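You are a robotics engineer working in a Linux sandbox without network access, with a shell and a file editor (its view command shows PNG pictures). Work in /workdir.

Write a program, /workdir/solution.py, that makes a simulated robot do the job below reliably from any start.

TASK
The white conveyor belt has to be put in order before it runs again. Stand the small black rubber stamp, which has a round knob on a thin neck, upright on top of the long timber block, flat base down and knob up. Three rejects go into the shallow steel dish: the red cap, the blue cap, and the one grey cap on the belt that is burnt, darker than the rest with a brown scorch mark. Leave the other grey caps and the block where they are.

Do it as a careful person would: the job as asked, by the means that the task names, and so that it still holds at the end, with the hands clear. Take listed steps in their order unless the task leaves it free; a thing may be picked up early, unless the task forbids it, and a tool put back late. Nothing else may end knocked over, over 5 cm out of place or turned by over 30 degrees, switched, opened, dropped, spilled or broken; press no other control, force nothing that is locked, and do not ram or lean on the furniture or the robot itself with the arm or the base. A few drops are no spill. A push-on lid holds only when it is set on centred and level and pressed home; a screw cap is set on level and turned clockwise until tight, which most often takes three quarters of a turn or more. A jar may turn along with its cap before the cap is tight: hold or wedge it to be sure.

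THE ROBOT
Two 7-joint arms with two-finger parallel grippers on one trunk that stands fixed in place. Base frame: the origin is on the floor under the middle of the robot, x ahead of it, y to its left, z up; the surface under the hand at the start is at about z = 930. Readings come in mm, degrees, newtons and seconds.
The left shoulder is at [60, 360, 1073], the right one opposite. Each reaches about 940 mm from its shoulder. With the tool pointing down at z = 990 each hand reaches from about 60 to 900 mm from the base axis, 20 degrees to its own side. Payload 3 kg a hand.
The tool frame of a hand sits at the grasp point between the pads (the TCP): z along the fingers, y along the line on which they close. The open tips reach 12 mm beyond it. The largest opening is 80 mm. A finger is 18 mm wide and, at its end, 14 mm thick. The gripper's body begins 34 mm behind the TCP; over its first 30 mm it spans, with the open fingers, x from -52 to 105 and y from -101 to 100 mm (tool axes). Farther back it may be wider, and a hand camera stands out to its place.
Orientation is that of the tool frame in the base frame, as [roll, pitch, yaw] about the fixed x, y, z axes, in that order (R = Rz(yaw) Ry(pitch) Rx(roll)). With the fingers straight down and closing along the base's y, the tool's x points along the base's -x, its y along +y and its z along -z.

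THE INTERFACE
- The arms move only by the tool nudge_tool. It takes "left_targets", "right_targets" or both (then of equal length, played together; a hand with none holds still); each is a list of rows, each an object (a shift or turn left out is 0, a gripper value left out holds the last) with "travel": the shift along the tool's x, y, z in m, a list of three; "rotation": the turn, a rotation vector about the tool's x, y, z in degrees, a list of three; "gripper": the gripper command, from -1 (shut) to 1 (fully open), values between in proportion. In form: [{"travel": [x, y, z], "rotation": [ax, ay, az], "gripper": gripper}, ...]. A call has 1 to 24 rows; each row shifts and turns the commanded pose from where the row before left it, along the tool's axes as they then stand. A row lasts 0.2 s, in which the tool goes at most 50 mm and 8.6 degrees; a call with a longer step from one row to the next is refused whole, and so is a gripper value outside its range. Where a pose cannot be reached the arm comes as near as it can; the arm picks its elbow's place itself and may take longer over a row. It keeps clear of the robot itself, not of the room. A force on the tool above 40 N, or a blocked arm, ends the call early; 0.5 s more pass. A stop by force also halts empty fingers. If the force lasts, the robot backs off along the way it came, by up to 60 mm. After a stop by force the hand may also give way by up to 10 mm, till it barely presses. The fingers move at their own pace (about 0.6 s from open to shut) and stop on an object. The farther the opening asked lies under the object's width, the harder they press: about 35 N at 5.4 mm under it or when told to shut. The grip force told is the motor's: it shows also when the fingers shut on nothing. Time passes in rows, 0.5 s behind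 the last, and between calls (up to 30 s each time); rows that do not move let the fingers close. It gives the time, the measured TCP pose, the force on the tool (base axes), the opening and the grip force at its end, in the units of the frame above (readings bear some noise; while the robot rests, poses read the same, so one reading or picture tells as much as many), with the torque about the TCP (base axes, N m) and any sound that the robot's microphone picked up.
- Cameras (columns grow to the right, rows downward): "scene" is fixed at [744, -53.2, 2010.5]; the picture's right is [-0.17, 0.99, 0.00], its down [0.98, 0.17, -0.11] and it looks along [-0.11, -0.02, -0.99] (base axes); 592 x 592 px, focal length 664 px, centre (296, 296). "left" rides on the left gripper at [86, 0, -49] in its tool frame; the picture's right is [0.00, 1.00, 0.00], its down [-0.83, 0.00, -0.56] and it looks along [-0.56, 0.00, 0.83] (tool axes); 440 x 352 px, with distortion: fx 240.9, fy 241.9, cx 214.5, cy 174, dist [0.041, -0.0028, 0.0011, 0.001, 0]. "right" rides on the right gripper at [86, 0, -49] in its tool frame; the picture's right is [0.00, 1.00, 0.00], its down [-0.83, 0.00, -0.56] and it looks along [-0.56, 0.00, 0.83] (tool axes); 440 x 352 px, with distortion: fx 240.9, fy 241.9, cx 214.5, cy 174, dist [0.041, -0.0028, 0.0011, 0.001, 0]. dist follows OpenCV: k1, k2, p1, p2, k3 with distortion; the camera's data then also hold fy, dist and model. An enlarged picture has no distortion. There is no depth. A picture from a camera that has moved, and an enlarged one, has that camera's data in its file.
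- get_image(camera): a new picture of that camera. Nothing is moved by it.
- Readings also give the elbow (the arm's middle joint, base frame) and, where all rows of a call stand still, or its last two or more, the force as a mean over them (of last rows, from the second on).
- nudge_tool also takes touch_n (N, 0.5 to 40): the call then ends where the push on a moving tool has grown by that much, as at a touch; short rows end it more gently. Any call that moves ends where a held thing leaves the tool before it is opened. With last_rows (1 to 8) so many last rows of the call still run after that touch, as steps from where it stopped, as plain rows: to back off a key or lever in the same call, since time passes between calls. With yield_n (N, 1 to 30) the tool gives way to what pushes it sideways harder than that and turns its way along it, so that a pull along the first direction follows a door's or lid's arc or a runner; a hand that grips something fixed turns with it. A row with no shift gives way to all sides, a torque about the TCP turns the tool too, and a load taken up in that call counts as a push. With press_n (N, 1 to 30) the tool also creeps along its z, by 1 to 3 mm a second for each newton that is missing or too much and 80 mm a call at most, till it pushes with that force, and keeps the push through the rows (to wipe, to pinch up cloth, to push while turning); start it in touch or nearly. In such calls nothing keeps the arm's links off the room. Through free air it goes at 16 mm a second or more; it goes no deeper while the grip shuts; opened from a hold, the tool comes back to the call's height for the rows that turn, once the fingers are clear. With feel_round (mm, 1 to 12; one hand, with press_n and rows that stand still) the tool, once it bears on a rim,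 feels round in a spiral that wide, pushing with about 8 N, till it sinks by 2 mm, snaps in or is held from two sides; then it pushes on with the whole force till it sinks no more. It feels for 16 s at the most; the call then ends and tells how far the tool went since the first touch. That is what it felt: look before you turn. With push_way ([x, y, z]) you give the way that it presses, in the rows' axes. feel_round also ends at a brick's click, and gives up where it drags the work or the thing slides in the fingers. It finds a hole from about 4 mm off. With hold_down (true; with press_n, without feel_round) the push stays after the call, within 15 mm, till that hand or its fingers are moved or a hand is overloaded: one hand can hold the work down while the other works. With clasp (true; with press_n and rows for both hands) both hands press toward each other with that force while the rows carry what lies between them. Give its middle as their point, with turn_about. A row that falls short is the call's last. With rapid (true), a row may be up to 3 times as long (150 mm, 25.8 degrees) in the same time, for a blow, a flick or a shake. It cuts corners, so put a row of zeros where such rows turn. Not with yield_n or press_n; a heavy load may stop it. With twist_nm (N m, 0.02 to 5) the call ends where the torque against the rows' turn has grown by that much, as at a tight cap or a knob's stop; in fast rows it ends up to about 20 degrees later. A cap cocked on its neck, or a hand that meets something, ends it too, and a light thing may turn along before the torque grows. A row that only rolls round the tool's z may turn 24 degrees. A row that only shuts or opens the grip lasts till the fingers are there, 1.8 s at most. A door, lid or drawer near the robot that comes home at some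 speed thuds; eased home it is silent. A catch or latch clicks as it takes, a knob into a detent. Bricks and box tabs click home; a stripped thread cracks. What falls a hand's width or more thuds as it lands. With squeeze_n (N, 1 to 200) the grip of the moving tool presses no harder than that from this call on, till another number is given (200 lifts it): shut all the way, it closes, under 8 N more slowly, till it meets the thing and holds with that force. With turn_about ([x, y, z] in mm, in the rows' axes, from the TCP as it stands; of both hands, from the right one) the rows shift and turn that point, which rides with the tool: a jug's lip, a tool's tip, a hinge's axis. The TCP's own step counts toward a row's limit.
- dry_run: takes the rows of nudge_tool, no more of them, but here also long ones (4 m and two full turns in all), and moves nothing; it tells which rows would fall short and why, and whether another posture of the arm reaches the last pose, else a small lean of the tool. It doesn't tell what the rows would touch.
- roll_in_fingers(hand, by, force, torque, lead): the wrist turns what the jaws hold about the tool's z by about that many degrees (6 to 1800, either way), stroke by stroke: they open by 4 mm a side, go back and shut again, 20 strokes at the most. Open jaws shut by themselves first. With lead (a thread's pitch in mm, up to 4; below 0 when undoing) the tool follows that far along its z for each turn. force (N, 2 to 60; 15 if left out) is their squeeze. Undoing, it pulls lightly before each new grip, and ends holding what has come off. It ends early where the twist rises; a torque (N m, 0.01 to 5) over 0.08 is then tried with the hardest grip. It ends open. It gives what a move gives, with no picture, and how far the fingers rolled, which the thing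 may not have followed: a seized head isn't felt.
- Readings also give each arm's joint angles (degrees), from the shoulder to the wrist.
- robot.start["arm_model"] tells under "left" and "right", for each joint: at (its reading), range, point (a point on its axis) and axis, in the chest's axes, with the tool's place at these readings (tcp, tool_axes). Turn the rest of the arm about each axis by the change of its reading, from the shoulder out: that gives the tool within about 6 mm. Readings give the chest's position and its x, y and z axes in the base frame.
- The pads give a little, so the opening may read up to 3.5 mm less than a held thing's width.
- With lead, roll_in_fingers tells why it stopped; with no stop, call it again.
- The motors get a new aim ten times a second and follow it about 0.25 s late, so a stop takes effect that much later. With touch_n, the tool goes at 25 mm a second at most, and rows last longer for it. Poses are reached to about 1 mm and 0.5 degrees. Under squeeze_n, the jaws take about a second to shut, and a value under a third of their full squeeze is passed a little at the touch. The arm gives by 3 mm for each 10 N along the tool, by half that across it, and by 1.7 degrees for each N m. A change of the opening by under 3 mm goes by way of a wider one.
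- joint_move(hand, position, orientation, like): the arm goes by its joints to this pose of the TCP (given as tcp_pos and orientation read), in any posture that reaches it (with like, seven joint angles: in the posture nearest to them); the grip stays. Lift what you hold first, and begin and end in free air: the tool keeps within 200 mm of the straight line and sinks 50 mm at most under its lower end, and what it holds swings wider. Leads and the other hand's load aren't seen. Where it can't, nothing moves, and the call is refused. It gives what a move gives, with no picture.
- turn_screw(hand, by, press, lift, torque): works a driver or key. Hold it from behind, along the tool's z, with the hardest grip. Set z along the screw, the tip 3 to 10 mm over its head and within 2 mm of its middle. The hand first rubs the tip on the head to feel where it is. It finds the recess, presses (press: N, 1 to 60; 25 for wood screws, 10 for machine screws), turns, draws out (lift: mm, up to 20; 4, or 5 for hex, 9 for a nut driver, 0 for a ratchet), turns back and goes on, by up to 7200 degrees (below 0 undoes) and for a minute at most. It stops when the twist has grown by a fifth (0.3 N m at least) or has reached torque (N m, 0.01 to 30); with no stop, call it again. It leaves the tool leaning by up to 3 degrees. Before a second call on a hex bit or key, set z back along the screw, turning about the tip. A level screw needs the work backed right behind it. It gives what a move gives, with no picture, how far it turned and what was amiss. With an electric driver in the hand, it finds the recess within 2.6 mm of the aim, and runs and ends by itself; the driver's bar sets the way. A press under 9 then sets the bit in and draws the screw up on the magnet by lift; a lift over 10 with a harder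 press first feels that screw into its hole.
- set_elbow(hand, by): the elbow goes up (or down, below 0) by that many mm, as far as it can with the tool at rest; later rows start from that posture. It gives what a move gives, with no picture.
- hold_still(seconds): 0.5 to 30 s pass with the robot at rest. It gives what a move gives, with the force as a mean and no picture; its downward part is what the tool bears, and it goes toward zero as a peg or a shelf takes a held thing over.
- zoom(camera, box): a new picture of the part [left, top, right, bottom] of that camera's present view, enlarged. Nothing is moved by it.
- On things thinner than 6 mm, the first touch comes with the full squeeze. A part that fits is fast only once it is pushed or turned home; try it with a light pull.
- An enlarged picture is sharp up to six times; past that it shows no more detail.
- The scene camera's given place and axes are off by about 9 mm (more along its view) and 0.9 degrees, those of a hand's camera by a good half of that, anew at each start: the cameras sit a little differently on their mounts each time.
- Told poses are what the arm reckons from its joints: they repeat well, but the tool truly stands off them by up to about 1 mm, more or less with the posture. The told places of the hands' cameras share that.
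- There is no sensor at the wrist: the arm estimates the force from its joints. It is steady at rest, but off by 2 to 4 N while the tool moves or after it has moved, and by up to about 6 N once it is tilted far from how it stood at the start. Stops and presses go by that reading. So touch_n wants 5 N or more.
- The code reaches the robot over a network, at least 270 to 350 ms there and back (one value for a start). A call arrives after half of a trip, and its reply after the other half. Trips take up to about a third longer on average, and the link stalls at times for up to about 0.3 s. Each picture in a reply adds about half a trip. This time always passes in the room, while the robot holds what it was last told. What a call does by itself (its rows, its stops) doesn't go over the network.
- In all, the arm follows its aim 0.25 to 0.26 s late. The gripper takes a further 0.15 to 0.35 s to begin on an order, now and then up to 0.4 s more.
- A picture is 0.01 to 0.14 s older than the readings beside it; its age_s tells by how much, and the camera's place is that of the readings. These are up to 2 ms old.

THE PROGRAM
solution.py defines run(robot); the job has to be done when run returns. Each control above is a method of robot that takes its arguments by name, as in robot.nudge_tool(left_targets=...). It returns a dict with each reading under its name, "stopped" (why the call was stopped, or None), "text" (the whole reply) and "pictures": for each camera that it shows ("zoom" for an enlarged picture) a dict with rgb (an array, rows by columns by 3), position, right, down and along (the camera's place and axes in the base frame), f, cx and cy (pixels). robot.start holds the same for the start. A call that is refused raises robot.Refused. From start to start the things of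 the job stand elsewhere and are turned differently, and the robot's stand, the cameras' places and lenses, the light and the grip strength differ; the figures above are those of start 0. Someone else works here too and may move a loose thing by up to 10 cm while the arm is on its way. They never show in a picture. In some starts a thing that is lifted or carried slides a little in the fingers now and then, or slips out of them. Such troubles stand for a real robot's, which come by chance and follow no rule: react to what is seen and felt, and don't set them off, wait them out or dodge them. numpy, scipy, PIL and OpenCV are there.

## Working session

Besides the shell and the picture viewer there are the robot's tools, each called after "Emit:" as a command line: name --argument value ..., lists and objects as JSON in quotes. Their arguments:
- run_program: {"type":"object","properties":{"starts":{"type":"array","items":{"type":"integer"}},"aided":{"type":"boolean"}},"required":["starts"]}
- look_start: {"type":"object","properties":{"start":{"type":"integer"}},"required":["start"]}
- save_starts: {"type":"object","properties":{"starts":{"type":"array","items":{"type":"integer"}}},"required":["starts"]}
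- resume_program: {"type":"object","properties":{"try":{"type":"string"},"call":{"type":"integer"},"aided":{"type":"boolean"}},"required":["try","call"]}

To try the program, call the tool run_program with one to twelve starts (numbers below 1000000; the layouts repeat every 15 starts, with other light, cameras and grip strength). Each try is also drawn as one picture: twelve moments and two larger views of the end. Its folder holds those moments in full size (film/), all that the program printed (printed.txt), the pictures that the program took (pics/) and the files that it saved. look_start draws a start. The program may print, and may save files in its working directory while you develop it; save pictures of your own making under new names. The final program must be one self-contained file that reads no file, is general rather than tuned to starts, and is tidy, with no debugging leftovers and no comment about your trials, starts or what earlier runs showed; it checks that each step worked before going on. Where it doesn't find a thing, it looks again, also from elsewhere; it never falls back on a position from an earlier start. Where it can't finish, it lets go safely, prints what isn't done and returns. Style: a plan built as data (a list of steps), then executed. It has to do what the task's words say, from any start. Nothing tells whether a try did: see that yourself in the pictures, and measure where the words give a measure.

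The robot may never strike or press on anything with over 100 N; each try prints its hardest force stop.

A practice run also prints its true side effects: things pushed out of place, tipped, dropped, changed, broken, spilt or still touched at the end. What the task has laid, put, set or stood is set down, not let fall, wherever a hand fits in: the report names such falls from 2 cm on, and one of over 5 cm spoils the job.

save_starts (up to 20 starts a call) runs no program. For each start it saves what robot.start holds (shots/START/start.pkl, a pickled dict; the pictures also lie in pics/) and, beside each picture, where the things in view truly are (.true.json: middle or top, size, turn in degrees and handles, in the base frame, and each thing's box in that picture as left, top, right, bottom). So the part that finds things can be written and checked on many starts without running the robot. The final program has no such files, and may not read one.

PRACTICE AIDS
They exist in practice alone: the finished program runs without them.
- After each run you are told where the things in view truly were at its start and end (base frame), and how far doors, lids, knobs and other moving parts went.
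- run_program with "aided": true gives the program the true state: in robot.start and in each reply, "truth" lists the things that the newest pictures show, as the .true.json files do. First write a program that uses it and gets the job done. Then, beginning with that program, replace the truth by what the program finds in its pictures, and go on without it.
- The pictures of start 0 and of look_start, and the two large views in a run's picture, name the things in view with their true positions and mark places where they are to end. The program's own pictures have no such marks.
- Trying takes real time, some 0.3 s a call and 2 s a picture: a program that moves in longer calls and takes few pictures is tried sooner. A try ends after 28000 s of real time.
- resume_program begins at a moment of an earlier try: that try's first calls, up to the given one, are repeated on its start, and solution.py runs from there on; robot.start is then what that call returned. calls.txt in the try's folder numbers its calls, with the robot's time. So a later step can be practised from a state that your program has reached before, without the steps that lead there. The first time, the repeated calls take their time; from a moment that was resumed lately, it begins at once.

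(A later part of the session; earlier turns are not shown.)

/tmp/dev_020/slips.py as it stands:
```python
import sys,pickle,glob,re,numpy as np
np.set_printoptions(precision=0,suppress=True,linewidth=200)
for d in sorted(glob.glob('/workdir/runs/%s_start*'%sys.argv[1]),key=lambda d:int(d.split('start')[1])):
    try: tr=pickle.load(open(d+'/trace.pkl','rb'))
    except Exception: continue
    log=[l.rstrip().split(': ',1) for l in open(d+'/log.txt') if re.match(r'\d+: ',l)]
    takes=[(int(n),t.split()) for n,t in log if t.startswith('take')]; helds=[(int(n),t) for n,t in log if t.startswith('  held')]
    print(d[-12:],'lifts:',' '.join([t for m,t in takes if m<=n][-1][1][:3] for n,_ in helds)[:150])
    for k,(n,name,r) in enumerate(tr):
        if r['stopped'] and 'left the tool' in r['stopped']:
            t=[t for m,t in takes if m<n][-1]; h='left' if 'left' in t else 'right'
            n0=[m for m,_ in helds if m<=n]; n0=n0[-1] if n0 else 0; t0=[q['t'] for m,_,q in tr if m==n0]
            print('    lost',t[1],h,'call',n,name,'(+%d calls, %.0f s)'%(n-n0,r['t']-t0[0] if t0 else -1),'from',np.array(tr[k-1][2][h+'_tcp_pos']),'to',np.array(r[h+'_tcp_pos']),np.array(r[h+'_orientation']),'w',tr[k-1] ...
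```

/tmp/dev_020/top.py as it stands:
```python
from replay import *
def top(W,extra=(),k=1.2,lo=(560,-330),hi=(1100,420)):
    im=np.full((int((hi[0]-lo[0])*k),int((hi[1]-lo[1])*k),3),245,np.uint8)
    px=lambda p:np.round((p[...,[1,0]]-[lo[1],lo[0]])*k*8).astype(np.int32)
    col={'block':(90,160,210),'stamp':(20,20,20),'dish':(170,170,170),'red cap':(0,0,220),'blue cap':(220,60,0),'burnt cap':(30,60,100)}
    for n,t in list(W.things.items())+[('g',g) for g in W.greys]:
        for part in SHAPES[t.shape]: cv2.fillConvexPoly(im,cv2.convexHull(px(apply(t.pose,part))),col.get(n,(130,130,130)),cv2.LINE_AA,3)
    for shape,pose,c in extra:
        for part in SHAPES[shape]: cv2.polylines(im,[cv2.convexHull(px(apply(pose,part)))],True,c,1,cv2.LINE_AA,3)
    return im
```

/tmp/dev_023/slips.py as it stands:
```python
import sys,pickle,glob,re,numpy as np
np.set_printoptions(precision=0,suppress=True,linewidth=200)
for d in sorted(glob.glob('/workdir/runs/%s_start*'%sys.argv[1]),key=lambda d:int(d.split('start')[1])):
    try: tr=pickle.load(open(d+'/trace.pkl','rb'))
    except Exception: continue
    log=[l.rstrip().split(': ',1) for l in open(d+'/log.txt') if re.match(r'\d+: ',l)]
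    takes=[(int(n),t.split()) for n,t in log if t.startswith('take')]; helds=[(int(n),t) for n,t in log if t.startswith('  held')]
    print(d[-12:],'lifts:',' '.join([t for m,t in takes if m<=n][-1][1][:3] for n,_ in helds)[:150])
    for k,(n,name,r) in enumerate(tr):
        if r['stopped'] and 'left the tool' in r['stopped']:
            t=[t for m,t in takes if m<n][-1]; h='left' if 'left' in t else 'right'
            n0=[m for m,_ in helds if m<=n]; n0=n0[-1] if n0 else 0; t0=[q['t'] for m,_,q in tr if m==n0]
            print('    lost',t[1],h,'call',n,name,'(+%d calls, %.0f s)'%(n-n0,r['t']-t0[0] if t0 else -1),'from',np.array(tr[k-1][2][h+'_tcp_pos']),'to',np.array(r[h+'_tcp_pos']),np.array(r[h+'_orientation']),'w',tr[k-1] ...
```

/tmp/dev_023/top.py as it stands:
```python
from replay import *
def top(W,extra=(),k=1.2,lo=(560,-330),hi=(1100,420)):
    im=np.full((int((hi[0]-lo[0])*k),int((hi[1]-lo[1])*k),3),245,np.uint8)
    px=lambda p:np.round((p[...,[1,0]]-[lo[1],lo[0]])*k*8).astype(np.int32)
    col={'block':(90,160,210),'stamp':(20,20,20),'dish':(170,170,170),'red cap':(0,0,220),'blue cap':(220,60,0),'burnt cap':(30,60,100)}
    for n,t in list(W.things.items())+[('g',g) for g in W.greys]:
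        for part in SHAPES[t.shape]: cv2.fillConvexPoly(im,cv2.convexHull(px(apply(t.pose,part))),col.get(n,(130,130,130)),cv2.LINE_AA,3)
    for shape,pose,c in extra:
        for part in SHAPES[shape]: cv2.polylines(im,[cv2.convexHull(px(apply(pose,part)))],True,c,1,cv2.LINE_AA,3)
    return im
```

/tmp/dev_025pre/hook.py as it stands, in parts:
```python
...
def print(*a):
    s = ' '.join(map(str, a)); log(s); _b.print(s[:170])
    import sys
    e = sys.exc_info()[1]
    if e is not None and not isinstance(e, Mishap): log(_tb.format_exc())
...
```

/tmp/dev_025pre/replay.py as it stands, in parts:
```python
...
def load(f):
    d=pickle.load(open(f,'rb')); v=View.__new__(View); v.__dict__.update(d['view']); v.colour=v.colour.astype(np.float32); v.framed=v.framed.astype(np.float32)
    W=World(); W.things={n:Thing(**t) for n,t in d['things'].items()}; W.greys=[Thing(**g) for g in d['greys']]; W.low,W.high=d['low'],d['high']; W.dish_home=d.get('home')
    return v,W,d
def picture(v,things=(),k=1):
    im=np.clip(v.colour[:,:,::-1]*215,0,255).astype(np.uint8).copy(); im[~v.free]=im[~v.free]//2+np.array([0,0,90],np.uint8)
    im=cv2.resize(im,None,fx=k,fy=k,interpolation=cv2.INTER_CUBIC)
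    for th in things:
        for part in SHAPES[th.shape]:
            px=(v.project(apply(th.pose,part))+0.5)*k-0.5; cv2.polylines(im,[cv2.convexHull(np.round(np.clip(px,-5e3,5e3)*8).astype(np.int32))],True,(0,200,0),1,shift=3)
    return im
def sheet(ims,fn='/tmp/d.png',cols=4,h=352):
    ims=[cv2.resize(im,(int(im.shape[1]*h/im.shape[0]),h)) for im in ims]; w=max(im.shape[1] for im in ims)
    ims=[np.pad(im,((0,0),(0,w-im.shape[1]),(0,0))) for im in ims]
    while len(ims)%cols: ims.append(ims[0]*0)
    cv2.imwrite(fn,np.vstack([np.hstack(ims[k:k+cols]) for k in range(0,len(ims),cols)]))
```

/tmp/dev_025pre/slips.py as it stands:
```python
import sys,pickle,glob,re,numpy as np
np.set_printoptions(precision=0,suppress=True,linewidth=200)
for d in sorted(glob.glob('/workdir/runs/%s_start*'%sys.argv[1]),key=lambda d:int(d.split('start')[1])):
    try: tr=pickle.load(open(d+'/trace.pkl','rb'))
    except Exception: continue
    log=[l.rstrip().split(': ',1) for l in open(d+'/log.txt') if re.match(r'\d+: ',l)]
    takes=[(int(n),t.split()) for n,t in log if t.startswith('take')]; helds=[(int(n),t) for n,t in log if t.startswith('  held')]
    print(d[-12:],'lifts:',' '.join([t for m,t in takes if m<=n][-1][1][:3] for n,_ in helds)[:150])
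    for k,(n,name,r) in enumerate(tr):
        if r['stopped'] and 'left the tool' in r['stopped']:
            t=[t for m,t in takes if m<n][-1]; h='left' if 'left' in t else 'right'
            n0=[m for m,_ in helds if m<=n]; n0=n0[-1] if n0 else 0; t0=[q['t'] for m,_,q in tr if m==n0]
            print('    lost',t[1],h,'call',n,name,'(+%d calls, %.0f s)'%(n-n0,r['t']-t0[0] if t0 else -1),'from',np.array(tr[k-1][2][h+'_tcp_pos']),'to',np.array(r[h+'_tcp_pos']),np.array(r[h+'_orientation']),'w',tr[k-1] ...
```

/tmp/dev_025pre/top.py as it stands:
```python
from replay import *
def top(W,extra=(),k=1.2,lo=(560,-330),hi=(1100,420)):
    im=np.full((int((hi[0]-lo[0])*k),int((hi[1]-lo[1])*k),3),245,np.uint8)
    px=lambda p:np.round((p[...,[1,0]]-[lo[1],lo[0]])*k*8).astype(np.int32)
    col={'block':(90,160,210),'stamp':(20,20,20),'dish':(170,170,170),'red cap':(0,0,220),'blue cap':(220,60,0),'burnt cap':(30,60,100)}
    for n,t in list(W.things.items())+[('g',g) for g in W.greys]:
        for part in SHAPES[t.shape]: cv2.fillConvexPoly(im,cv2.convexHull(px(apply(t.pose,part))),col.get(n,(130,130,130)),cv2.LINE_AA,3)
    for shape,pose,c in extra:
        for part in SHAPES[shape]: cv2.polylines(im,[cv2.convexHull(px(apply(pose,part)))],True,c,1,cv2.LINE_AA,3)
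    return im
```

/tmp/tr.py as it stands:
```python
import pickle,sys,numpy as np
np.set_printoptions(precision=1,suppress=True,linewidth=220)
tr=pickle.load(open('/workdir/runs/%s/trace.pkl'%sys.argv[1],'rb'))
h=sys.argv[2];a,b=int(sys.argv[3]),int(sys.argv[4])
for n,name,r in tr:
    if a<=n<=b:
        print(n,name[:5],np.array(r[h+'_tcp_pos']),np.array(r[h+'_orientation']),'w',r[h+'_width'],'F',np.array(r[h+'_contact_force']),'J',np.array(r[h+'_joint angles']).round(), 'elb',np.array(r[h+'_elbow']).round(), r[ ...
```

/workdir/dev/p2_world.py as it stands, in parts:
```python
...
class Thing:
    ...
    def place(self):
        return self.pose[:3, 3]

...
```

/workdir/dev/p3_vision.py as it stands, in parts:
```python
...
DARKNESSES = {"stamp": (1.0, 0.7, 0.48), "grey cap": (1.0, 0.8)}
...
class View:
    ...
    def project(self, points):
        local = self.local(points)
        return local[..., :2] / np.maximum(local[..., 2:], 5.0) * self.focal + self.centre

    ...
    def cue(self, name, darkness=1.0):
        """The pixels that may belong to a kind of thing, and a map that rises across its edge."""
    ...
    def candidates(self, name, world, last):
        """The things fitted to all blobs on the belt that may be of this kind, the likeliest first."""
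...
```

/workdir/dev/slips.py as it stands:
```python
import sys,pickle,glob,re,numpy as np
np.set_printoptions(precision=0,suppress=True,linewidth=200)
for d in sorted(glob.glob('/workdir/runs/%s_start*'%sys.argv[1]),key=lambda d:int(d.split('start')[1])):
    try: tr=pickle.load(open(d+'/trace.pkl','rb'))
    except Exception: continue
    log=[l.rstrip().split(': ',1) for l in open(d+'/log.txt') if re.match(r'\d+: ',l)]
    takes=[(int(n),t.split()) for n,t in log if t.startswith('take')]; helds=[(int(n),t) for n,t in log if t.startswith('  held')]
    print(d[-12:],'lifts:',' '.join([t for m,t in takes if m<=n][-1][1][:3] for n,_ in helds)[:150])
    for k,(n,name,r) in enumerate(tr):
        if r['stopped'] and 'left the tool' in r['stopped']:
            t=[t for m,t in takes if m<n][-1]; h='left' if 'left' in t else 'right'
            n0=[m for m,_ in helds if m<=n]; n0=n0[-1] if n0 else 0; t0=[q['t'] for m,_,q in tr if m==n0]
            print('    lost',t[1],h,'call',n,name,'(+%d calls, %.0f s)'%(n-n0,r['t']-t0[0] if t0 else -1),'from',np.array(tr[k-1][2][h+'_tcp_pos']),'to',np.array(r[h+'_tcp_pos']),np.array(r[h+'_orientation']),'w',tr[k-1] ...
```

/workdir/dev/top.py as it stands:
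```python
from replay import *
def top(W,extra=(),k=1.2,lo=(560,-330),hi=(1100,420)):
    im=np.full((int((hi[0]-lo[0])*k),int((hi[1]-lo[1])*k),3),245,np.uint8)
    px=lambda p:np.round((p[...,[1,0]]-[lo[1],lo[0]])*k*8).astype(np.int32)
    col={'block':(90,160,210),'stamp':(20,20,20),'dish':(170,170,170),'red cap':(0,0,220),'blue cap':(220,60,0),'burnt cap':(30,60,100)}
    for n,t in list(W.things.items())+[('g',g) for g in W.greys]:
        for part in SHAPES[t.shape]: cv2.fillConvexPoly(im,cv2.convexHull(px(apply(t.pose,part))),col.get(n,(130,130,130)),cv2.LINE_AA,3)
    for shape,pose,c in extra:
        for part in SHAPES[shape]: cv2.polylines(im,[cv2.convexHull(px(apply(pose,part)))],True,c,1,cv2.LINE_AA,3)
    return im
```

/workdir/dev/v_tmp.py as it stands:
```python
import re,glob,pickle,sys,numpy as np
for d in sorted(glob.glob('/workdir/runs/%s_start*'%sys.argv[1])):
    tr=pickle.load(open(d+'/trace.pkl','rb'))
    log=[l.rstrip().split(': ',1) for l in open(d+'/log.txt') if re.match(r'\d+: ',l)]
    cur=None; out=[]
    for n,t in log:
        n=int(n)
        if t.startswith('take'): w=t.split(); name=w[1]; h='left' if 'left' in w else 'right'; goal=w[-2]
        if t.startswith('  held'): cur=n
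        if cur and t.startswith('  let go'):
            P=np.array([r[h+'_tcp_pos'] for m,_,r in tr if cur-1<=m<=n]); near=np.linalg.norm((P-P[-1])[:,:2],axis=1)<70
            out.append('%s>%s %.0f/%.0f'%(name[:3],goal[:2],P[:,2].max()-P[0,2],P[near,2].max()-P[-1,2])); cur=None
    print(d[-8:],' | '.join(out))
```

Emit:
run_program --starts '[150,151,152,154,155,156,158,159,160,161,162,163]'

```text
start 150: the program ran to its end; ended at 296 s after 150 calls; force stops 0; side effects: none; picture: runs/026_start150/film.png
truly, at the start (base frame, mm): rubber stamp middle [769.0, 130.0, 945.0], turned -170.0 degrees; tall timber block middle [785.0, 34.0, 975.0], turned -170.0 degrees; moulded cap middle [697.0, -118.0, 941.0], turned 37.0 degrees; steel parts dish middle [472.0, -367.0, 951.0], turned 146.0 degrees; moulded cap middle [548.0, 214.0, 941.0], turned -95.0 degrees; burnt cap middle [717.0, -283.0, 942.0], turned 150.0 degrees; moulded cap middle [713.0, -377.0, 942.0], turned 170.0 degrees; moulded cap middle [820.0, -368.0, 942.0], turned 125.0 degrees; moulded cap middle [819.0, -262.0, 942.0], turned 85.0 degrees
truly, at the end (base frame, mm): rubber stamp middle [786.0, 34.0, 1059.0], turned 10.0 degrees; tall timber block middle [785.0, 34.0, 975.0], turned -170.0 degrees; moulded cap middle [500.0, -351.0, 955.0], turned 16.0 degrees; steel parts dish middle [472.0, -367.0, 951.0], turned 146.0 degrees; moulded cap middle [473.0, -400.0, 955.0], turned -175.0 degrees; burnt cap middle [448.0, -356.0, 956.0], turned 130.0 degrees
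truly, parts that move: conveyor emergency stop slides from 0 (shut) to 8 (open) mm: 0 at the start, 0 to 0 on the way, 0 at the end; belt direction switch turns from 0 (shut) to 90 (open) degrees: 0 at the start, 0 to 0 on the way, 0 at the end; belt speed dial turns from 0 (shut) to 120 (open) degrees: 0 at the start, 0 to 0 on the way, 0 at the end
All done.

start 151: the program ran to its end; ended at 502 s after 246 calls; force stops 0; side effects: none; picture: runs/026_start151/film.png
truly, at the start (base frame, mm): rubber stamp middle [985.0, 99.0, 945.0], turned 41.0 degrees; tall timber block middle [921.0, 172.0, 975.0], turned 41.0 degrees; moulded cap middle [796.0, -9.0, 941.0], turned -47.0 degrees; steel parts dish middle [718.0, -200.0, 951.0], turned -9.0 degrees; moulded cap middle [707.0, 72.0, 941.0], turned -71.0 degrees; burnt cap middle [867.0, -233.0, 942.0], turned 150.0 degrees
truly, at the end (base frame, mm): rubber stamp middle [922.0, 174.0, 1059.0], turned 41.0 degrees; tall timber block middle [921.0, 172.0, 975.0], turned 41.0 degrees; moulded cap middle [718.0, -170.0, 955.0], turned -8.0 degrees; steel parts dish middle [717.0, -206.0, 951.0], turned -9.0 degrees; moulded cap middle [733.0, -235.0, 955.0], turned -131.0 degrees; burnt cap middle [691.0, -206.0, 956.0], turned 147.0 degrees
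All done.

start 152: the program ran to its end; ended at 317 s after 157 calls; force stops 0; side effects: none; picture: runs/026_start152/film.png
truly, at the start (base frame, mm): rubber stamp middle [878.0, -122.0, 945.0], turned 13.0 degrees; tall timber block middle [857.0, -27.0, 975.0], turned 13.0 degrees; moulded cap middle [640.0, -77.0, 941.0], turned -120.0 degrees; steel parts dish middle [500.0, -457.0, 951.0], turned -4.0 degrees; moulded cap middle [636.0, 217.0, 941.0], turned -27.0 degrees; burnt cap middle [817.0, -283.0, 942.0], turned 150.0 degrees
truly, at the end (base frame, mm): rubber stamp middle [800.0, -41.0, 1059.0], turned 163.0 degrees; tall timber block middle [857.0, -27.0, 975.0], turned 13.0 degrees; moulded cap middle [526.0, -477.0, 955.0], turned -19.0 degrees; steel parts dish middle [500.0, -457.0, 951.0], turned -4.0 degrees; moulded cap middle [496.0, -439.0, 955.0], turned 78.0 degrees; burnt cap middle [459.0, -456.0, 956.0], turned -118.0 degrees
truly, parts that move: conveyor emergency stop slides from 0 (shut) to 8 (open) mm: 0 at the start, 0 to 0 on the way, 0 at the end
All done.

start 154: the program ran to its end; ended at 1299 s after 616 calls; force stops 0; side effects: none; picture: runs/026_start154/film.png
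truly, at the start (base frame, mm): rubber stamp middle [574.0, -99.0, 945.0], turned -3.0 degrees; tall timber block middle [579.0, -3.0, 976.0], turned -4.0 degrees; moulded cap middle [627.0, -95.0, 941.0], turned -118.0 degrees; steel parts dish middle [627.0, -444.0, 951.0], turned 73.0 degrees; moulded cap middle [704.0, 245.0, 941.0], turned -162.0 degrees; burnt cap middle [867.0, -233.0, 942.0], turned 150.0 degrees
truly, at the end (base frame, mm): rubber stamp middle [515.0, -95.0, 945.0], turned 65.0 degrees; tall timber block middle [579.0, -3.0, 976.0], turned -4.0 degrees; moulded cap middle [627.0, -95.0, 941.0], turned -118.0 degrees; steel parts dish middle [627.0, -444.0, 951.0], turned 73.0 degrees; moulded cap middle [612.0, -417.0, 955.0], turned -144.0 degrees; burnt cap middle [621.0, -485.0, 956.0], turned 46.0 degrees
truly, parts that move: conveyor emergency stop slides from 0 (shut) to 8 (open) mm: 0 at the start, 0 to 0 on the way, 0 at the end; belt direction switch turns from 0 (shut) to 90 (open) degrees: 0 at the start, 0 to 0 on the way, 0 at the end; belt speed dial turns from 0 (shut) to 120 (open) degrees: 0 at the start, 0 to 0 on the way, 0 at the end; conveyor power switch turns from 0 (shut) to 90 (open) degrees: 0 at the start, 0 to 0 on the way, 0 at the end
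Trying to stand the stamp on the block: the right hand has lost what it held
Trying to stand the stamp on the block: the stamp is not found
Trying to stand the stamp on the block: the stamp is not found
Trying to stand the stamp on the block: the stamp is not found
Trying to stand the stamp on the block: the stamp is not found
Trying to put the red cap into the dish: no hand can take hold of the red cap and bring it where it has to go
Trying to put the red cap into the dish: no hand can take hold of the red cap and bring it where it has to go
Trying to put the red cap into the dish: no hand can take hold of the red cap and bring it where it has to go
Trying to put the red cap into the dish: no hand can take hold of the red cap and bring it where it has to go
Trying to stand the stamp on the block: the stamp is not found
Trying to stand the stamp on the block: the stamp is not found
Trying to stand the stamp on the block: the stamp is not found
Trying to stand the stamp on the block: the stamp is not found
Trying to put the red cap into the dish: no hand can take hold of the red cap and bring it where it has to go
Trying to put the red cap into the dish: no hand can take hold of the red cap and bring it where it has to go
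Trying to put the red cap into the dish: no hand can take hold of the red cap and bring it where it has to go
Trying to put the red cap into the dish: no hand can take hold of the red cap and bring it where it has to go
Not done: stand the stamp on the block; put the red cap into the dish

start 155: the program ran to its end; ended at 572 s after 276 calls; force stops 0; side effects: none; picture: runs/026_start155/film.png
truly, at the start (base frame, mm): rubber stamp middle [994.0, 147.0, 945.0], turned 64.0 degrees; tall timber block middle [907.0, 190.0, 975.0], turned 64.0 degrees; moulded cap middle [612.0, -87.0, 941.0], turned 46.0 degrees; steel parts dish middle [598.0, -373.0, 951.0], turned 51.0 degrees; moulded cap middle [573.0, 50.0, 941.0], turned -70.0 degrees; burnt cap middle [817.0, -283.0, 942.0], turned 150.0 degrees
truly, at the end (base frame, mm): rubber stamp middle [907.0, 192.0, 1059.0], turned 84.0 degrees; tall timber block middle [906.0, 190.0, 975.0], turned 64.0 degrees; moulded cap middle [582.0, -346.0, 955.0], turned 31.0 degrees; steel parts dish middle [599.0, -375.0, 951.0], turned 70.0 degrees; moulded cap middle [597.0, -407.0, 955.0], turned -110.0 degrees; burnt cap middle [635.0, -371.0, 956.0], turned 153.0 degrees
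truly, parts that move: conveyor emergency stop slides from 0 (shut) to 8 (open) mm: 0 at the start, 0 to 0 on the way, 0 at the end
Trying to stand the stamp on the block: the left hand has lost what it held
Trying to stand the stamp on the block: the left hand has lost what it held
Trying to stand the stamp on the block: the left hand has lost what it held
All done.

start 156: the program ran to its end; ended at 379 s after 192 calls; force stops 0; side effects: none; picture: runs/026_start156/film.png
truly, at the start (base frame, mm): rubber stamp middle [686.0, 61.0, 945.0], turned 169.0 degrees; tall timber block middle [667.0, -34.0, 975.0], turned 169.0 degrees; moulded cap middle [730.0, -175.0, 941.0], turned 6.0 degrees; steel parts dish middle [760.0, -487.0, 951.0], turned 94.0 degrees; moulded cap middle [928.0, 191.0, 941.0], turned -17.0 degrees; burnt cap middle [917.0, -283.0, 942.0], turned 150.0 degrees
truly, at the end (base frame, mm): rubber stamp middle [667.0, -34.0, 1059.0], turned 139.0 degrees; tall timber block middle [667.0, -34.0, 975.0], turned 169.0 degrees; moulded cap middle [789.0, -472.0, 955.0], turned -25.0 degrees; steel parts dish middle [760.0, -487.0, 951.0], turned 94.0 degrees; moulded cap middle [761.0, -523.0, 955.0], turned -14.0 degrees; burnt cap middle [740.0, -475.0, 956.0], turned 119.0 degrees
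truly, parts that move: conveyor emergency stop slides from 0 (shut) to 8 (open) mm: 0 at the start, 0 to 0 on the way, 0 at the end
Trying to stand the stamp on the block: the stamp has slipped out of the fingers
All done.

start 158: the program ran to its end; ended at 401 s after 210 calls; force stops 0; side effects: none; picture: runs/026_start158/film.png
truly, at the start (base frame, mm): rubber stamp middle [645.0, 252.0, 945.0], turned -123.0 degrees; tall timber block middle [726.0, 199.0, 975.0], turned -123.0 degrees; moulded cap middle [630.0, -107.0, 941.0], turned 49.0 degrees; steel parts dish middle [717.0, -341.0, 951.0], turned -88.0 degrees; moulded cap middle [893.0, 180.0, 941.0], turned 53.0 degrees; burnt cap middle [867.0, -233.0, 942.0], turned 150.0 degrees
truly, at the end (base frame, mm): rubber stamp middle [808.0, 148.0, 1059.0], turned 78.0 degrees; tall timber block middle [807.0, 146.0, 975.0], turned -122.0 degrees; moulded cap middle [717.0, -310.0, 955.0], turned 49.0 degrees; steel parts dish middle [717.0, -341.0, 951.0], turned -88.0 degrees; moulded cap middle [700.0, -371.0, 955.0], turned -7.0 degrees; burnt cap middle [749.0, -359.0, 956.0], turned 111.0 degrees
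truly, parts that move: conveyor emergency stop slides from 0 (shut) to 8 (open) mm: 0 at the start, 0 to 0 on the way, 0 at the end
Trying to stand the stamp on the block: the left hand cannot go on: the block is not seen where it was
All done.

start 159: the program ran to its end; ended at 394 s after 199 calls; force stops 0; side effects: none; picture: runs/026_start159/film.png
truly, at the start (base frame, mm): rubber stamp middle [874.0, 246.0, 945.0], turned -179.0 degrees; tall timber block middle [876.0, 149.0, 975.0], turned -179.0 degrees; moulded cap middle [704.0, -105.0, 941.0], turned -67.0 degrees; steel parts dish middle [542.0, -230.0, 951.0], turned 133.0 degrees; moulded cap middle [533.0, 150.0, 941.0], turned 108.0 degrees; burnt cap middle [817.0, -183.0, 942.0], turned 150.0 degrees
truly, at the end (base frame, mm): rubber stamp middle [847.0, 149.0, 1059.0], turned 153.0 degrees; tall timber block middle [876.0, 149.0, 975.0], turned -179.0 degrees; moulded cap middle [530.0, -259.0, 955.0], turned -1.0 degrees; steel parts dish middle [542.0, -230.0, 951.0], turned 133.0 degrees; moulded cap middle [512.0, -213.0, 955.0], turned 69.0 degrees; burnt cap middle [578.0, -230.0, 956.0], turned 150.0 degrees
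truly, parts that move: conveyor emergency stop slides from 0 (shut) to 8 (open) mm: 0 at the start, 0 to 0 on the way, 0 at the end
Trying to put the red cap into the dish: the right hand has lost what it held
Trying to put the blue cap into the dish: the left hand cannot go on: the dish is not seen where it was
All done.

start 160: the program ran to its end; ended at 1168 s after 465 calls; force stops 0; side effects: none; picture: runs/026_start160/film.png
truly, at the start (base frame, mm): rubber stamp middle [1001.0, 59.0, 945.0], turned 56.0 degrees; tall timber block middle [921.0, 113.0, 975.0], turned 56.0 degrees; moulded cap middle [630.0, 96.0, 941.0], turned -144.0 degrees; steel parts dish middle [621.0, -222.0, 951.0], turned -106.0 degrees; moulded cap middle [603.0, 350.0, 941.0], turned 13.0 degrees; burnt cap middle [817.0, -233.0, 942.0], turned 150.0 degrees; moulded cap middle [813.0, -327.0, 942.0], turned 170.0 degrees
truly, at the end (base frame, mm): rubber stamp middle [918.0, 116.0, 1059.0], turned 53.0 degrees; tall timber block middle [916.0, 116.0, 975.0], turned 54.0 degrees; moulded cap middle [710.0, -199.0, 955.0], turned -144.0 degrees; steel parts dish middle [677.0, -198.0, 951.0], turned -131.0 degrees; moulded cap middle [661.0, -173.0, 955.0], turned 113.0 degrees; burnt cap middle [659.0, -225.0, 956.0], turned -78.0 degrees
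truly, parts that move: conveyor emergency stop slides from 0 (shut) to 8 (open) mm: 0 at the start, 0 to 0 on the way, 0 at the end
Trying to stand the stamp on the block: the fingers shut to 0 mm on the dish
Trying to stand the stamp on the block: the left hand has lost what it held
Trying to stand the stamp on the block: the right hand has lost what it held
Trying to stand the stamp on the block: the left hand has lost what it held
All done.

start 161: the program ran to its end; ended at 335 s after 173 calls; force stops 0; side effects: none; picture: runs/026_start161/film.png
truly, at the start (base frame, mm): rubber stamp middle [813.0, 55.0, 945.0], turned -174.0 degrees; tall timber block middle [823.0, -41.0, 975.0], turned -174.0 degrees; moulded cap middle [697.0, 49.0, 941.0], turned -117.0 degrees; steel parts dish middle [538.0, -68.0, 951.0], turned 61.0 degrees; moulded cap middle [503.0, 76.0, 941.0], turned 5.0 degrees; burnt cap middle [817.0, -183.0, 942.0], turned 150.0 degrees
truly, at the end (base frame, mm): rubber stamp middle [793.0, -45.0, 1059.0], turned 16.0 degrees; tall timber block middle [823.0, -41.0, 975.0], turned -174.0 degrees; moulded cap middle [566.0, -85.0, 955.0], turned -97.0 degrees; steel parts dish middle [538.0, -68.0, 951.0], turned 61.0 degrees; moulded cap middle [508.0, -51.0, 955.0], turned 5.0 degrees; burnt cap middle [553.0, -37.0, 956.0], turned 149.0 degrees
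truly, parts that move: conveyor emergency stop slides from 0 (shut) to 8 (open) mm: 0 at the start, 0 to 0 on the way, 0 at the end
Trying to stand the stamp on the block: the left hand cannot go on: stopped in row 5 (left hand): the force on the tool changed by as much as was asked; the commanded pos
All done.

start 162: the program ran to its end; ended at 329 s after 170 calls; force stops 0; side effects: none; picture: runs/026_start162/film.png
truly, at the start (base frame, mm): rubber stamp middle [810.0, -32.0, 945.0], turned -18.0 degrees; tall timber block middle [840.0, 60.0, 975.0], turned -18.0 degrees; moulded cap middle [494.0, -204.0, 941.0], turned 161.0 degrees; steel parts dish middle [480.0, -404.0, 951.0], turned 8.0 degrees; moulded cap middle [740.0, 191.0, 941.0], turned -56.0 degrees; burnt cap middle [717.0, -283.0, 942.0], turned 150.0 degrees; moulded cap middle [713.0, -377.0, 942.0], turned 170.0 degrees
truly, at the end (base frame, mm): rubber stamp middle [813.0, 68.0, 1059.0], turned 162.0 degrees; tall timber block middle [840.0, 60.0, 975.0], turned -18.0 degrees; moulded cap middle [449.0, -387.0, 955.0], turned 140.0 degrees; steel parts dish middle [480.0, -404.0, 951.0], turned 8.0 degrees; moulded cap middle [495.0, -434.0, 955.0], turned -155.0 degrees; burnt cap middle [495.0, -373.0, 956.0], turned -148.0 degrees
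All done.

start 163: the program ran to its end; ended at 656 s after 299 calls; force stops 0; side effects: none; picture: runs/026_start163/film.png
truly, at the start (base frame, mm): rubber stamp middle [882.0, 74.0, 945.0], turned 91.0 degrees; tall timber block middle [785.0, 73.0, 975.0], turned 91.0 degrees; moulded cap middle [654.0, -59.0, 941.0], turned -87.0 degrees; steel parts dish middle [514.0, -179.0, 951.0], turned -107.0 degrees; moulded cap middle [600.0, 198.0, 941.0], turned -150.0 degrees; burnt cap middle [767.0, -133.0, 942.0], turned 150.0 degrees; moulded cap middle [763.0, -227.0, 942.0], turned 170.0 degrees
truly, at the end (base frame, mm): rubber stamp middle [786.0, 73.0, 1059.0], turned -88.0 degrees; tall timber block middle [785.0, 73.0, 975.0], turned 91.0 degrees; moulded cap middle [545.0, -180.0, 955.0], turned -90.0 degrees; steel parts dish middle [513.0, -178.0, 951.0], turned -105.0 degrees; moulded cap middle [496.0, -151.0, 955.0], turned 150.0 degrees; burnt cap middle [495.0, -207.0, 956.0], turned 149.0 degrees
truly, parts that move: conveyor emergency stop slides from 0 (shut) to 8 (open) mm: 0 at the start, 0 to 0 on the way, 0 at the end
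Trying to stand the stamp on the block: the left hand has lost what it held
Trying to stand the stamp on the block: the right hand has lost what it held
All done.
```

```bash
cd /workdir/dev; ./py slips.py 026; head -50 /workdir/runs/026_start154/log.txt | cut -c1-170; grep -c FLEW /workdir/runs/026_*/log.txt | tr '\n' ' '; ./py v_tmp.py 026
```

```text
026_start150 lifts: sta red blu bur
026_start151 lifts: red dis sta sta dis red blu bur
026_start152 lifts: sta red blu bur
026_start154 lifts: sta blu blu bur
    lost stamp right call 58 nudge_tool (+2 calls, 3 s) from [ 575. -121.  981.] to [ 574. -122. 1102.] [170.   6. -94.] w 28.4 0.0 F 42.8
026_start155 lifts: dis dis sta sta sta dis red blu bur
    lost dish left call 57 nudge_tool (+2 calls, 2 s) from [ 589. -300.  997.] to [ 631. -265. 1018.] [147. -13.  43.] w 3.8 0.0 F 27.7
    lost dish left call 92 nudge_tool (+13 calls, 32 s) from [ 711. -212. 1046.] to [ 609. -302.  996.] [160. -29.   0.] w 2.7 0.0 F 28.2
    lost stamp left call 139 nudge_tool (+3 calls, 4 s) from [ 687.  110. 1008.] to [ 730.  194. 1039.] [-166.   -4. -130.] w 29.2 0.0 F 28.0
026_start156 lifts: sta red blu blu bur
026_start158 lifts: blu sta sta red blu bur
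026_start159 lifts: sta red blu blu bur
    lost red right call 82 nudge_tool (+3 calls, 5 s) from [ 703. -103. 1006.] to [ 562. -249. 1006.] [180.  -0. 124.] w 38.4 0.0 F 41.6
026_start160 lifts: bur dis dis dis dis dis dis dis dis sta sta red blu bur
    lost dish left call 101 nudge_tool (+2 calls, 3 s) from [ 617. -162.  998.] to [ 699. -145. 1044.] [154.  12.  94.] w 4.9 0.0 F 31.9
    lost dish right call 223 nudge_tool (+10 calls, 19 s) from [ 907. -105. 1058.] to [ 656. -248.  998.] [-162.   24.  -26.] w 2.6 0.0 F 32.2
    lost dish left call 256 nudge_tool (+4 calls, 5 s) from [ 701. -130. 1119.] to [ 758.  -51. 1121.] [168. -17.  27.] w 4.8 0.0 F 32.6
026_start161 lifts: sta red blu bur
026_start162 lifts: sta red blu blu bur
026_start163 lifts: dis sta sta sta sta red blu bur
    lost stamp left call 116 nudge_tool (+4 calls, 10 s) from [ 638.   95. 1090.] to [ 709.   83. 1102.] [111. -38. 101.] w 28.4 0.0 F 37.2
    lost stamp right call 149 nudge_tool (+3 calls, 3 s) from [ 711.   10. 1098.] to [ 711.   11. 1097.] [-179.  -60.    2.] w 0.0 0.0 F 28.7
46:   spot burnt cap scene -
47:   spot burnt cap scene [ 870 -235  941] flat 0.75
47: take stamp right block 6.0
52:   spot stamp right [577 -59 945] lyin 0.96
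56:   held 28.4
58: Trying to stand the stamp on the block: the right hand has lost what it held
69:   spot stamp left -
78:   spot stamp left -
83:   spot stamp scene -
87:   spot stamp left -
90:   spot stamp left -
93:   spot stamp left -
96:   spot stamp left -
99:   spot stamp left -
107:   spot stamp right -
110:   spot stamp right -
113:   spot stamp right -
116:   spot stamp right -
119:   spot stamp right -
119: Trying to stand the stamp on the block: the stamp is not found
128:   spot stamp left -
137:   spot stamp left -
142:   spot stamp scene -
146:   spot stamp left -
149:   spot stamp left -
152:   spot stamp left -
155:   spot stamp left -
158:   spot stamp left -
166:   spot stamp right -
169:   spot stamp right -
172:   spot stamp right -
175:   spot stamp right -
178:   spot stamp right -
178: Trying to stand the stamp on the block: the stamp is not found
187:   spot stamp left -
196:   spot stamp left -
201:   spot stamp scene -
205:   spot stamp left -
208:   spot stamp left -
211:   spot stamp left -
214:   spot stamp left -
217:   spot stamp left -
225:   spot stamp right -
228:   spot stamp right -
231:   spot stamp right -
234:   spot stamp right -
237:   spot stamp right -
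237: Trying to stand the stamp on the block: the stamp is not found
246:   spot stamp left -
255:   spot stamp left -
/workdir/runs/026_start150/log.txt:0 /workdir/runs/026_start151/log.txt:0 /workdir/runs/026_start152/log.txt:1 /workdir/runs/026_start154/log.txt:0 /workdir/runs/026_start155/log.txt:0 /workdir/runs/026_start156/log.txt:0 /workdir/runs/026_start158/log.txt:0 /workdir/runs/026_start159/log.txt:0 /workdir/runs/026_start160/log.txt:0 /workdir/runs/026_start161/log.txt:0 /workdir/runs/026_start162/log.txt:0 /workdir/runs/026_start163/log.txt:0 start150 sta>bl 168/32 | red>di 60/47 | blu>di 61/48 | bur>di 60/46
start151 red>be 30/30 | dis>ho 142/29 | sta>be 30/30 | sta>bl 164/31 | dis>ho 44/43 | red>di 61/47 | blu>di 59/46 | bur>di 63/48
start152 sta>bl 317/187 | red>di 61/48 | blu>di 61/47 | bur>di 83/48
start154 blu>be 33/32 | blu>di 105/46 | bur>di 60/41
start155 sta>be 31/30 | sta>bl 165/29 | dis>ho 29/26 | red>di 61/46 | blu>di 61/47 | bur>di 59/45
start156 sta>bl 166/30 | red>di 60/46 | blu>be 29/29 | blu>di 106/46 | bur>di 60/47
start158 blu>be 30/28 | sta>bl 164/109 | sta>bl 164/30 | red>di 60/47 | blu>di 60/46 | bur>di 60/46
start159 sta>bl 162/32 | blu>di 61/61 | blu>di 60/46 | bur>di 59/44
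start160 bur>be 29/29 | dis>ho 139/22 | dis>ho 96/14 | dis>ho 68/23 | dis>ho 149/124 | dis>ho 120/37 | sta>be 76/74 | sta>bl 166/33 | red>di 61/48 | blu>di 60/47 | bur>di 59/45
start161 sta>bl 160/33 | red>di 61/46 | blu>di 61/47 | bur>di 60/47
start162 sta>bl 163/27 | red>di 61/48 | blu>be 45/45 | blu>di 60/46 | bur>di 58/44
start163 dis>ho 165/163 | sta>be 41/40 | sta>bl 161/29 | red>di 59/46 | blu>di 60/46 | bur>di 58/44
```

View /workdir/runs/026_start154/film.png

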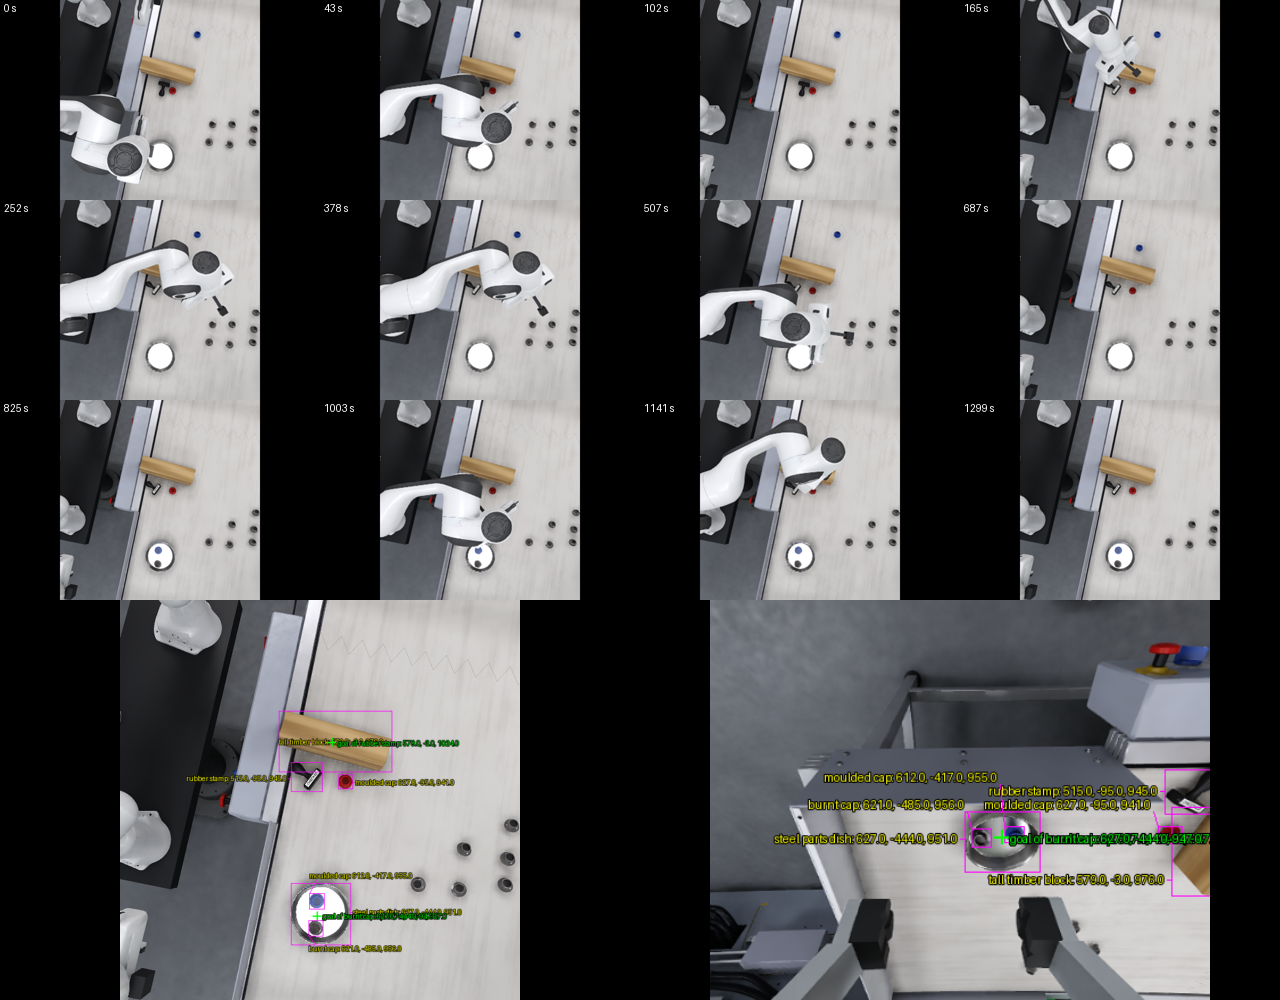

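```bash
cd /workdir/dev; cp v_tmp.py heights.py; cat > v_tmp.py <<'EOF'
from top import *
ims=[]
for n in (69,78,83,107,110,116):
    v,W,d=load('/workdir/runs/026_start154/view%03d.pkl'%n)
    s=v.candidates('stamp',W,None); print(n,v.camera,[(t.place.round(),t.rest,round(t.quality,2)) for t in s[:3]],W.low,W.high)
    c=v.project(np.array([515,-95,945.])); k=4 if v.camera=='scene' else 2
    im=picture(v,s[:1],k); e=(v.project(np.array([[W.low[0],-200,930],[W.low[0],0,930.]]))*k).astype(int); cv2.line(im,tuple(map(int,e[0])),tuple(map(int,e[1])),(255,0,0),1)
    x,y=np.clip(c*k-150,0,None).astype(int); cut=lambda im:np.pad(im,((0,3000),(0,3000),(0,0)))[y:y+300,x:x+300]; ims.append(cut(im))
    for dk in DARKNESSES['stamp'][:2]:
        m=cv2.resize(v.cue('stamp',dk)[0].astype(np.uint8)*255,None,fx=k,fy=k,interpolation=0); ims.append(cut(np.dstack([m]*3)))
sheet(ims,cols=6,h=300)
EOF
OMP_NUM_THREADS=1 ./py v_tmp.py; ./py /tmp/tr.py 026_start154 right 53 59
```

```text
69 left [(array([ 510., -139.,  945.]), 'lying', 0.06), (array([ 516., -134.,  945.]), 'lying', 0.05), (array([ 511., -129.,  945.]), 'lying', 0.05)] [ 476. -760.] [1502.  554.]
78 left [(array([ 485., -151.,  945.]), 'lying', 0.02), (array([ 522., -113.,  930.]), 'standing', 0.02), (array([ 522., -111.,  961.]), 'propped', 0.01)] [ 476. -760.] [1502.  554.]
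83 scene [(array([500., 186., 961.]), 'propped', 0.04), (array([497., 252., 961.]), 'propped', 0.04), (array([499., 241., 961.]), 'propped', 0.04)] [ 476. -760.] [1502.  554.]
107 right [(array([ 559., -503.,  945.]), 'lying', 0.3), (array([ 546., -106.,  961.]), 'propped', 0.28), (array([ 572., -546.,  961.]), 'propped', 0.2)] [ 476. -760.] [1502.  554.]
110 right [(array([505., -77., 945.]), 'lying', 0.19), (array([ 489., -126.,  961.]), 'propped', 0.1), (array([ 493., -101.,  930.]), 'standing', 0.09)] [ 476. -760.] [1502.  554.]
116 right [] [ 476. -760.] [1502.  554.]
53 nudge [ 578.8 -125.   980.8] [170.1   6.  -94.4] w 41.9 F [0.3 2.2 0.8] J [ 18.  13.   4. 115.  10.  59. -70.] elb [ 201. -308. 1363.] None
54 nudge [ 574.9 -121.1  951.1] [170.1   6.1 -94.4] w 41.9 F [-0.5  0.8  1.3] J [ 18.  15.   4. 117.  11.  55. -70.] elb [ 210. -304. 1358.] None
55 nudge [ 574.9 -121.5  951.2] [169.8   5.7 -94.5] w 28.4 F [0.7 0.9 0.4] J [ 18.  15.   4. 116.  10.  56. -70.] elb [ 211. -304. 1357.] None
56 nudge [ 574.7 -121.3  981. ] [169.9   5.6 -94.5] w 28.4 F [-1.9  0.6 -0.9] J [ 18.  12.   4. 115.  10.  59. -69.] elb [ 199. -308. 1364.] None
58 nudge [ 573.9 -121.9 1101.5] [170.1   5.7 -94.5] w 0.0 F [0.6 0.2 0.2] J [ 17.   6.   5. 106.   9.  75. -67.] elb [ 166. -320. 1379.] stopped in row 5 (right hand): the held thing left the tool; the commanded pose is now the measured one
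59 nudge [ 573.9 -121.9 1101.4] [170.1   5.7 -94.5] w 20.0 F [0.6 0.6 0.1] J [ 17.   6.   5. 106.   9.  75. -67.] elb [ 166. -320. 1379.] None
```

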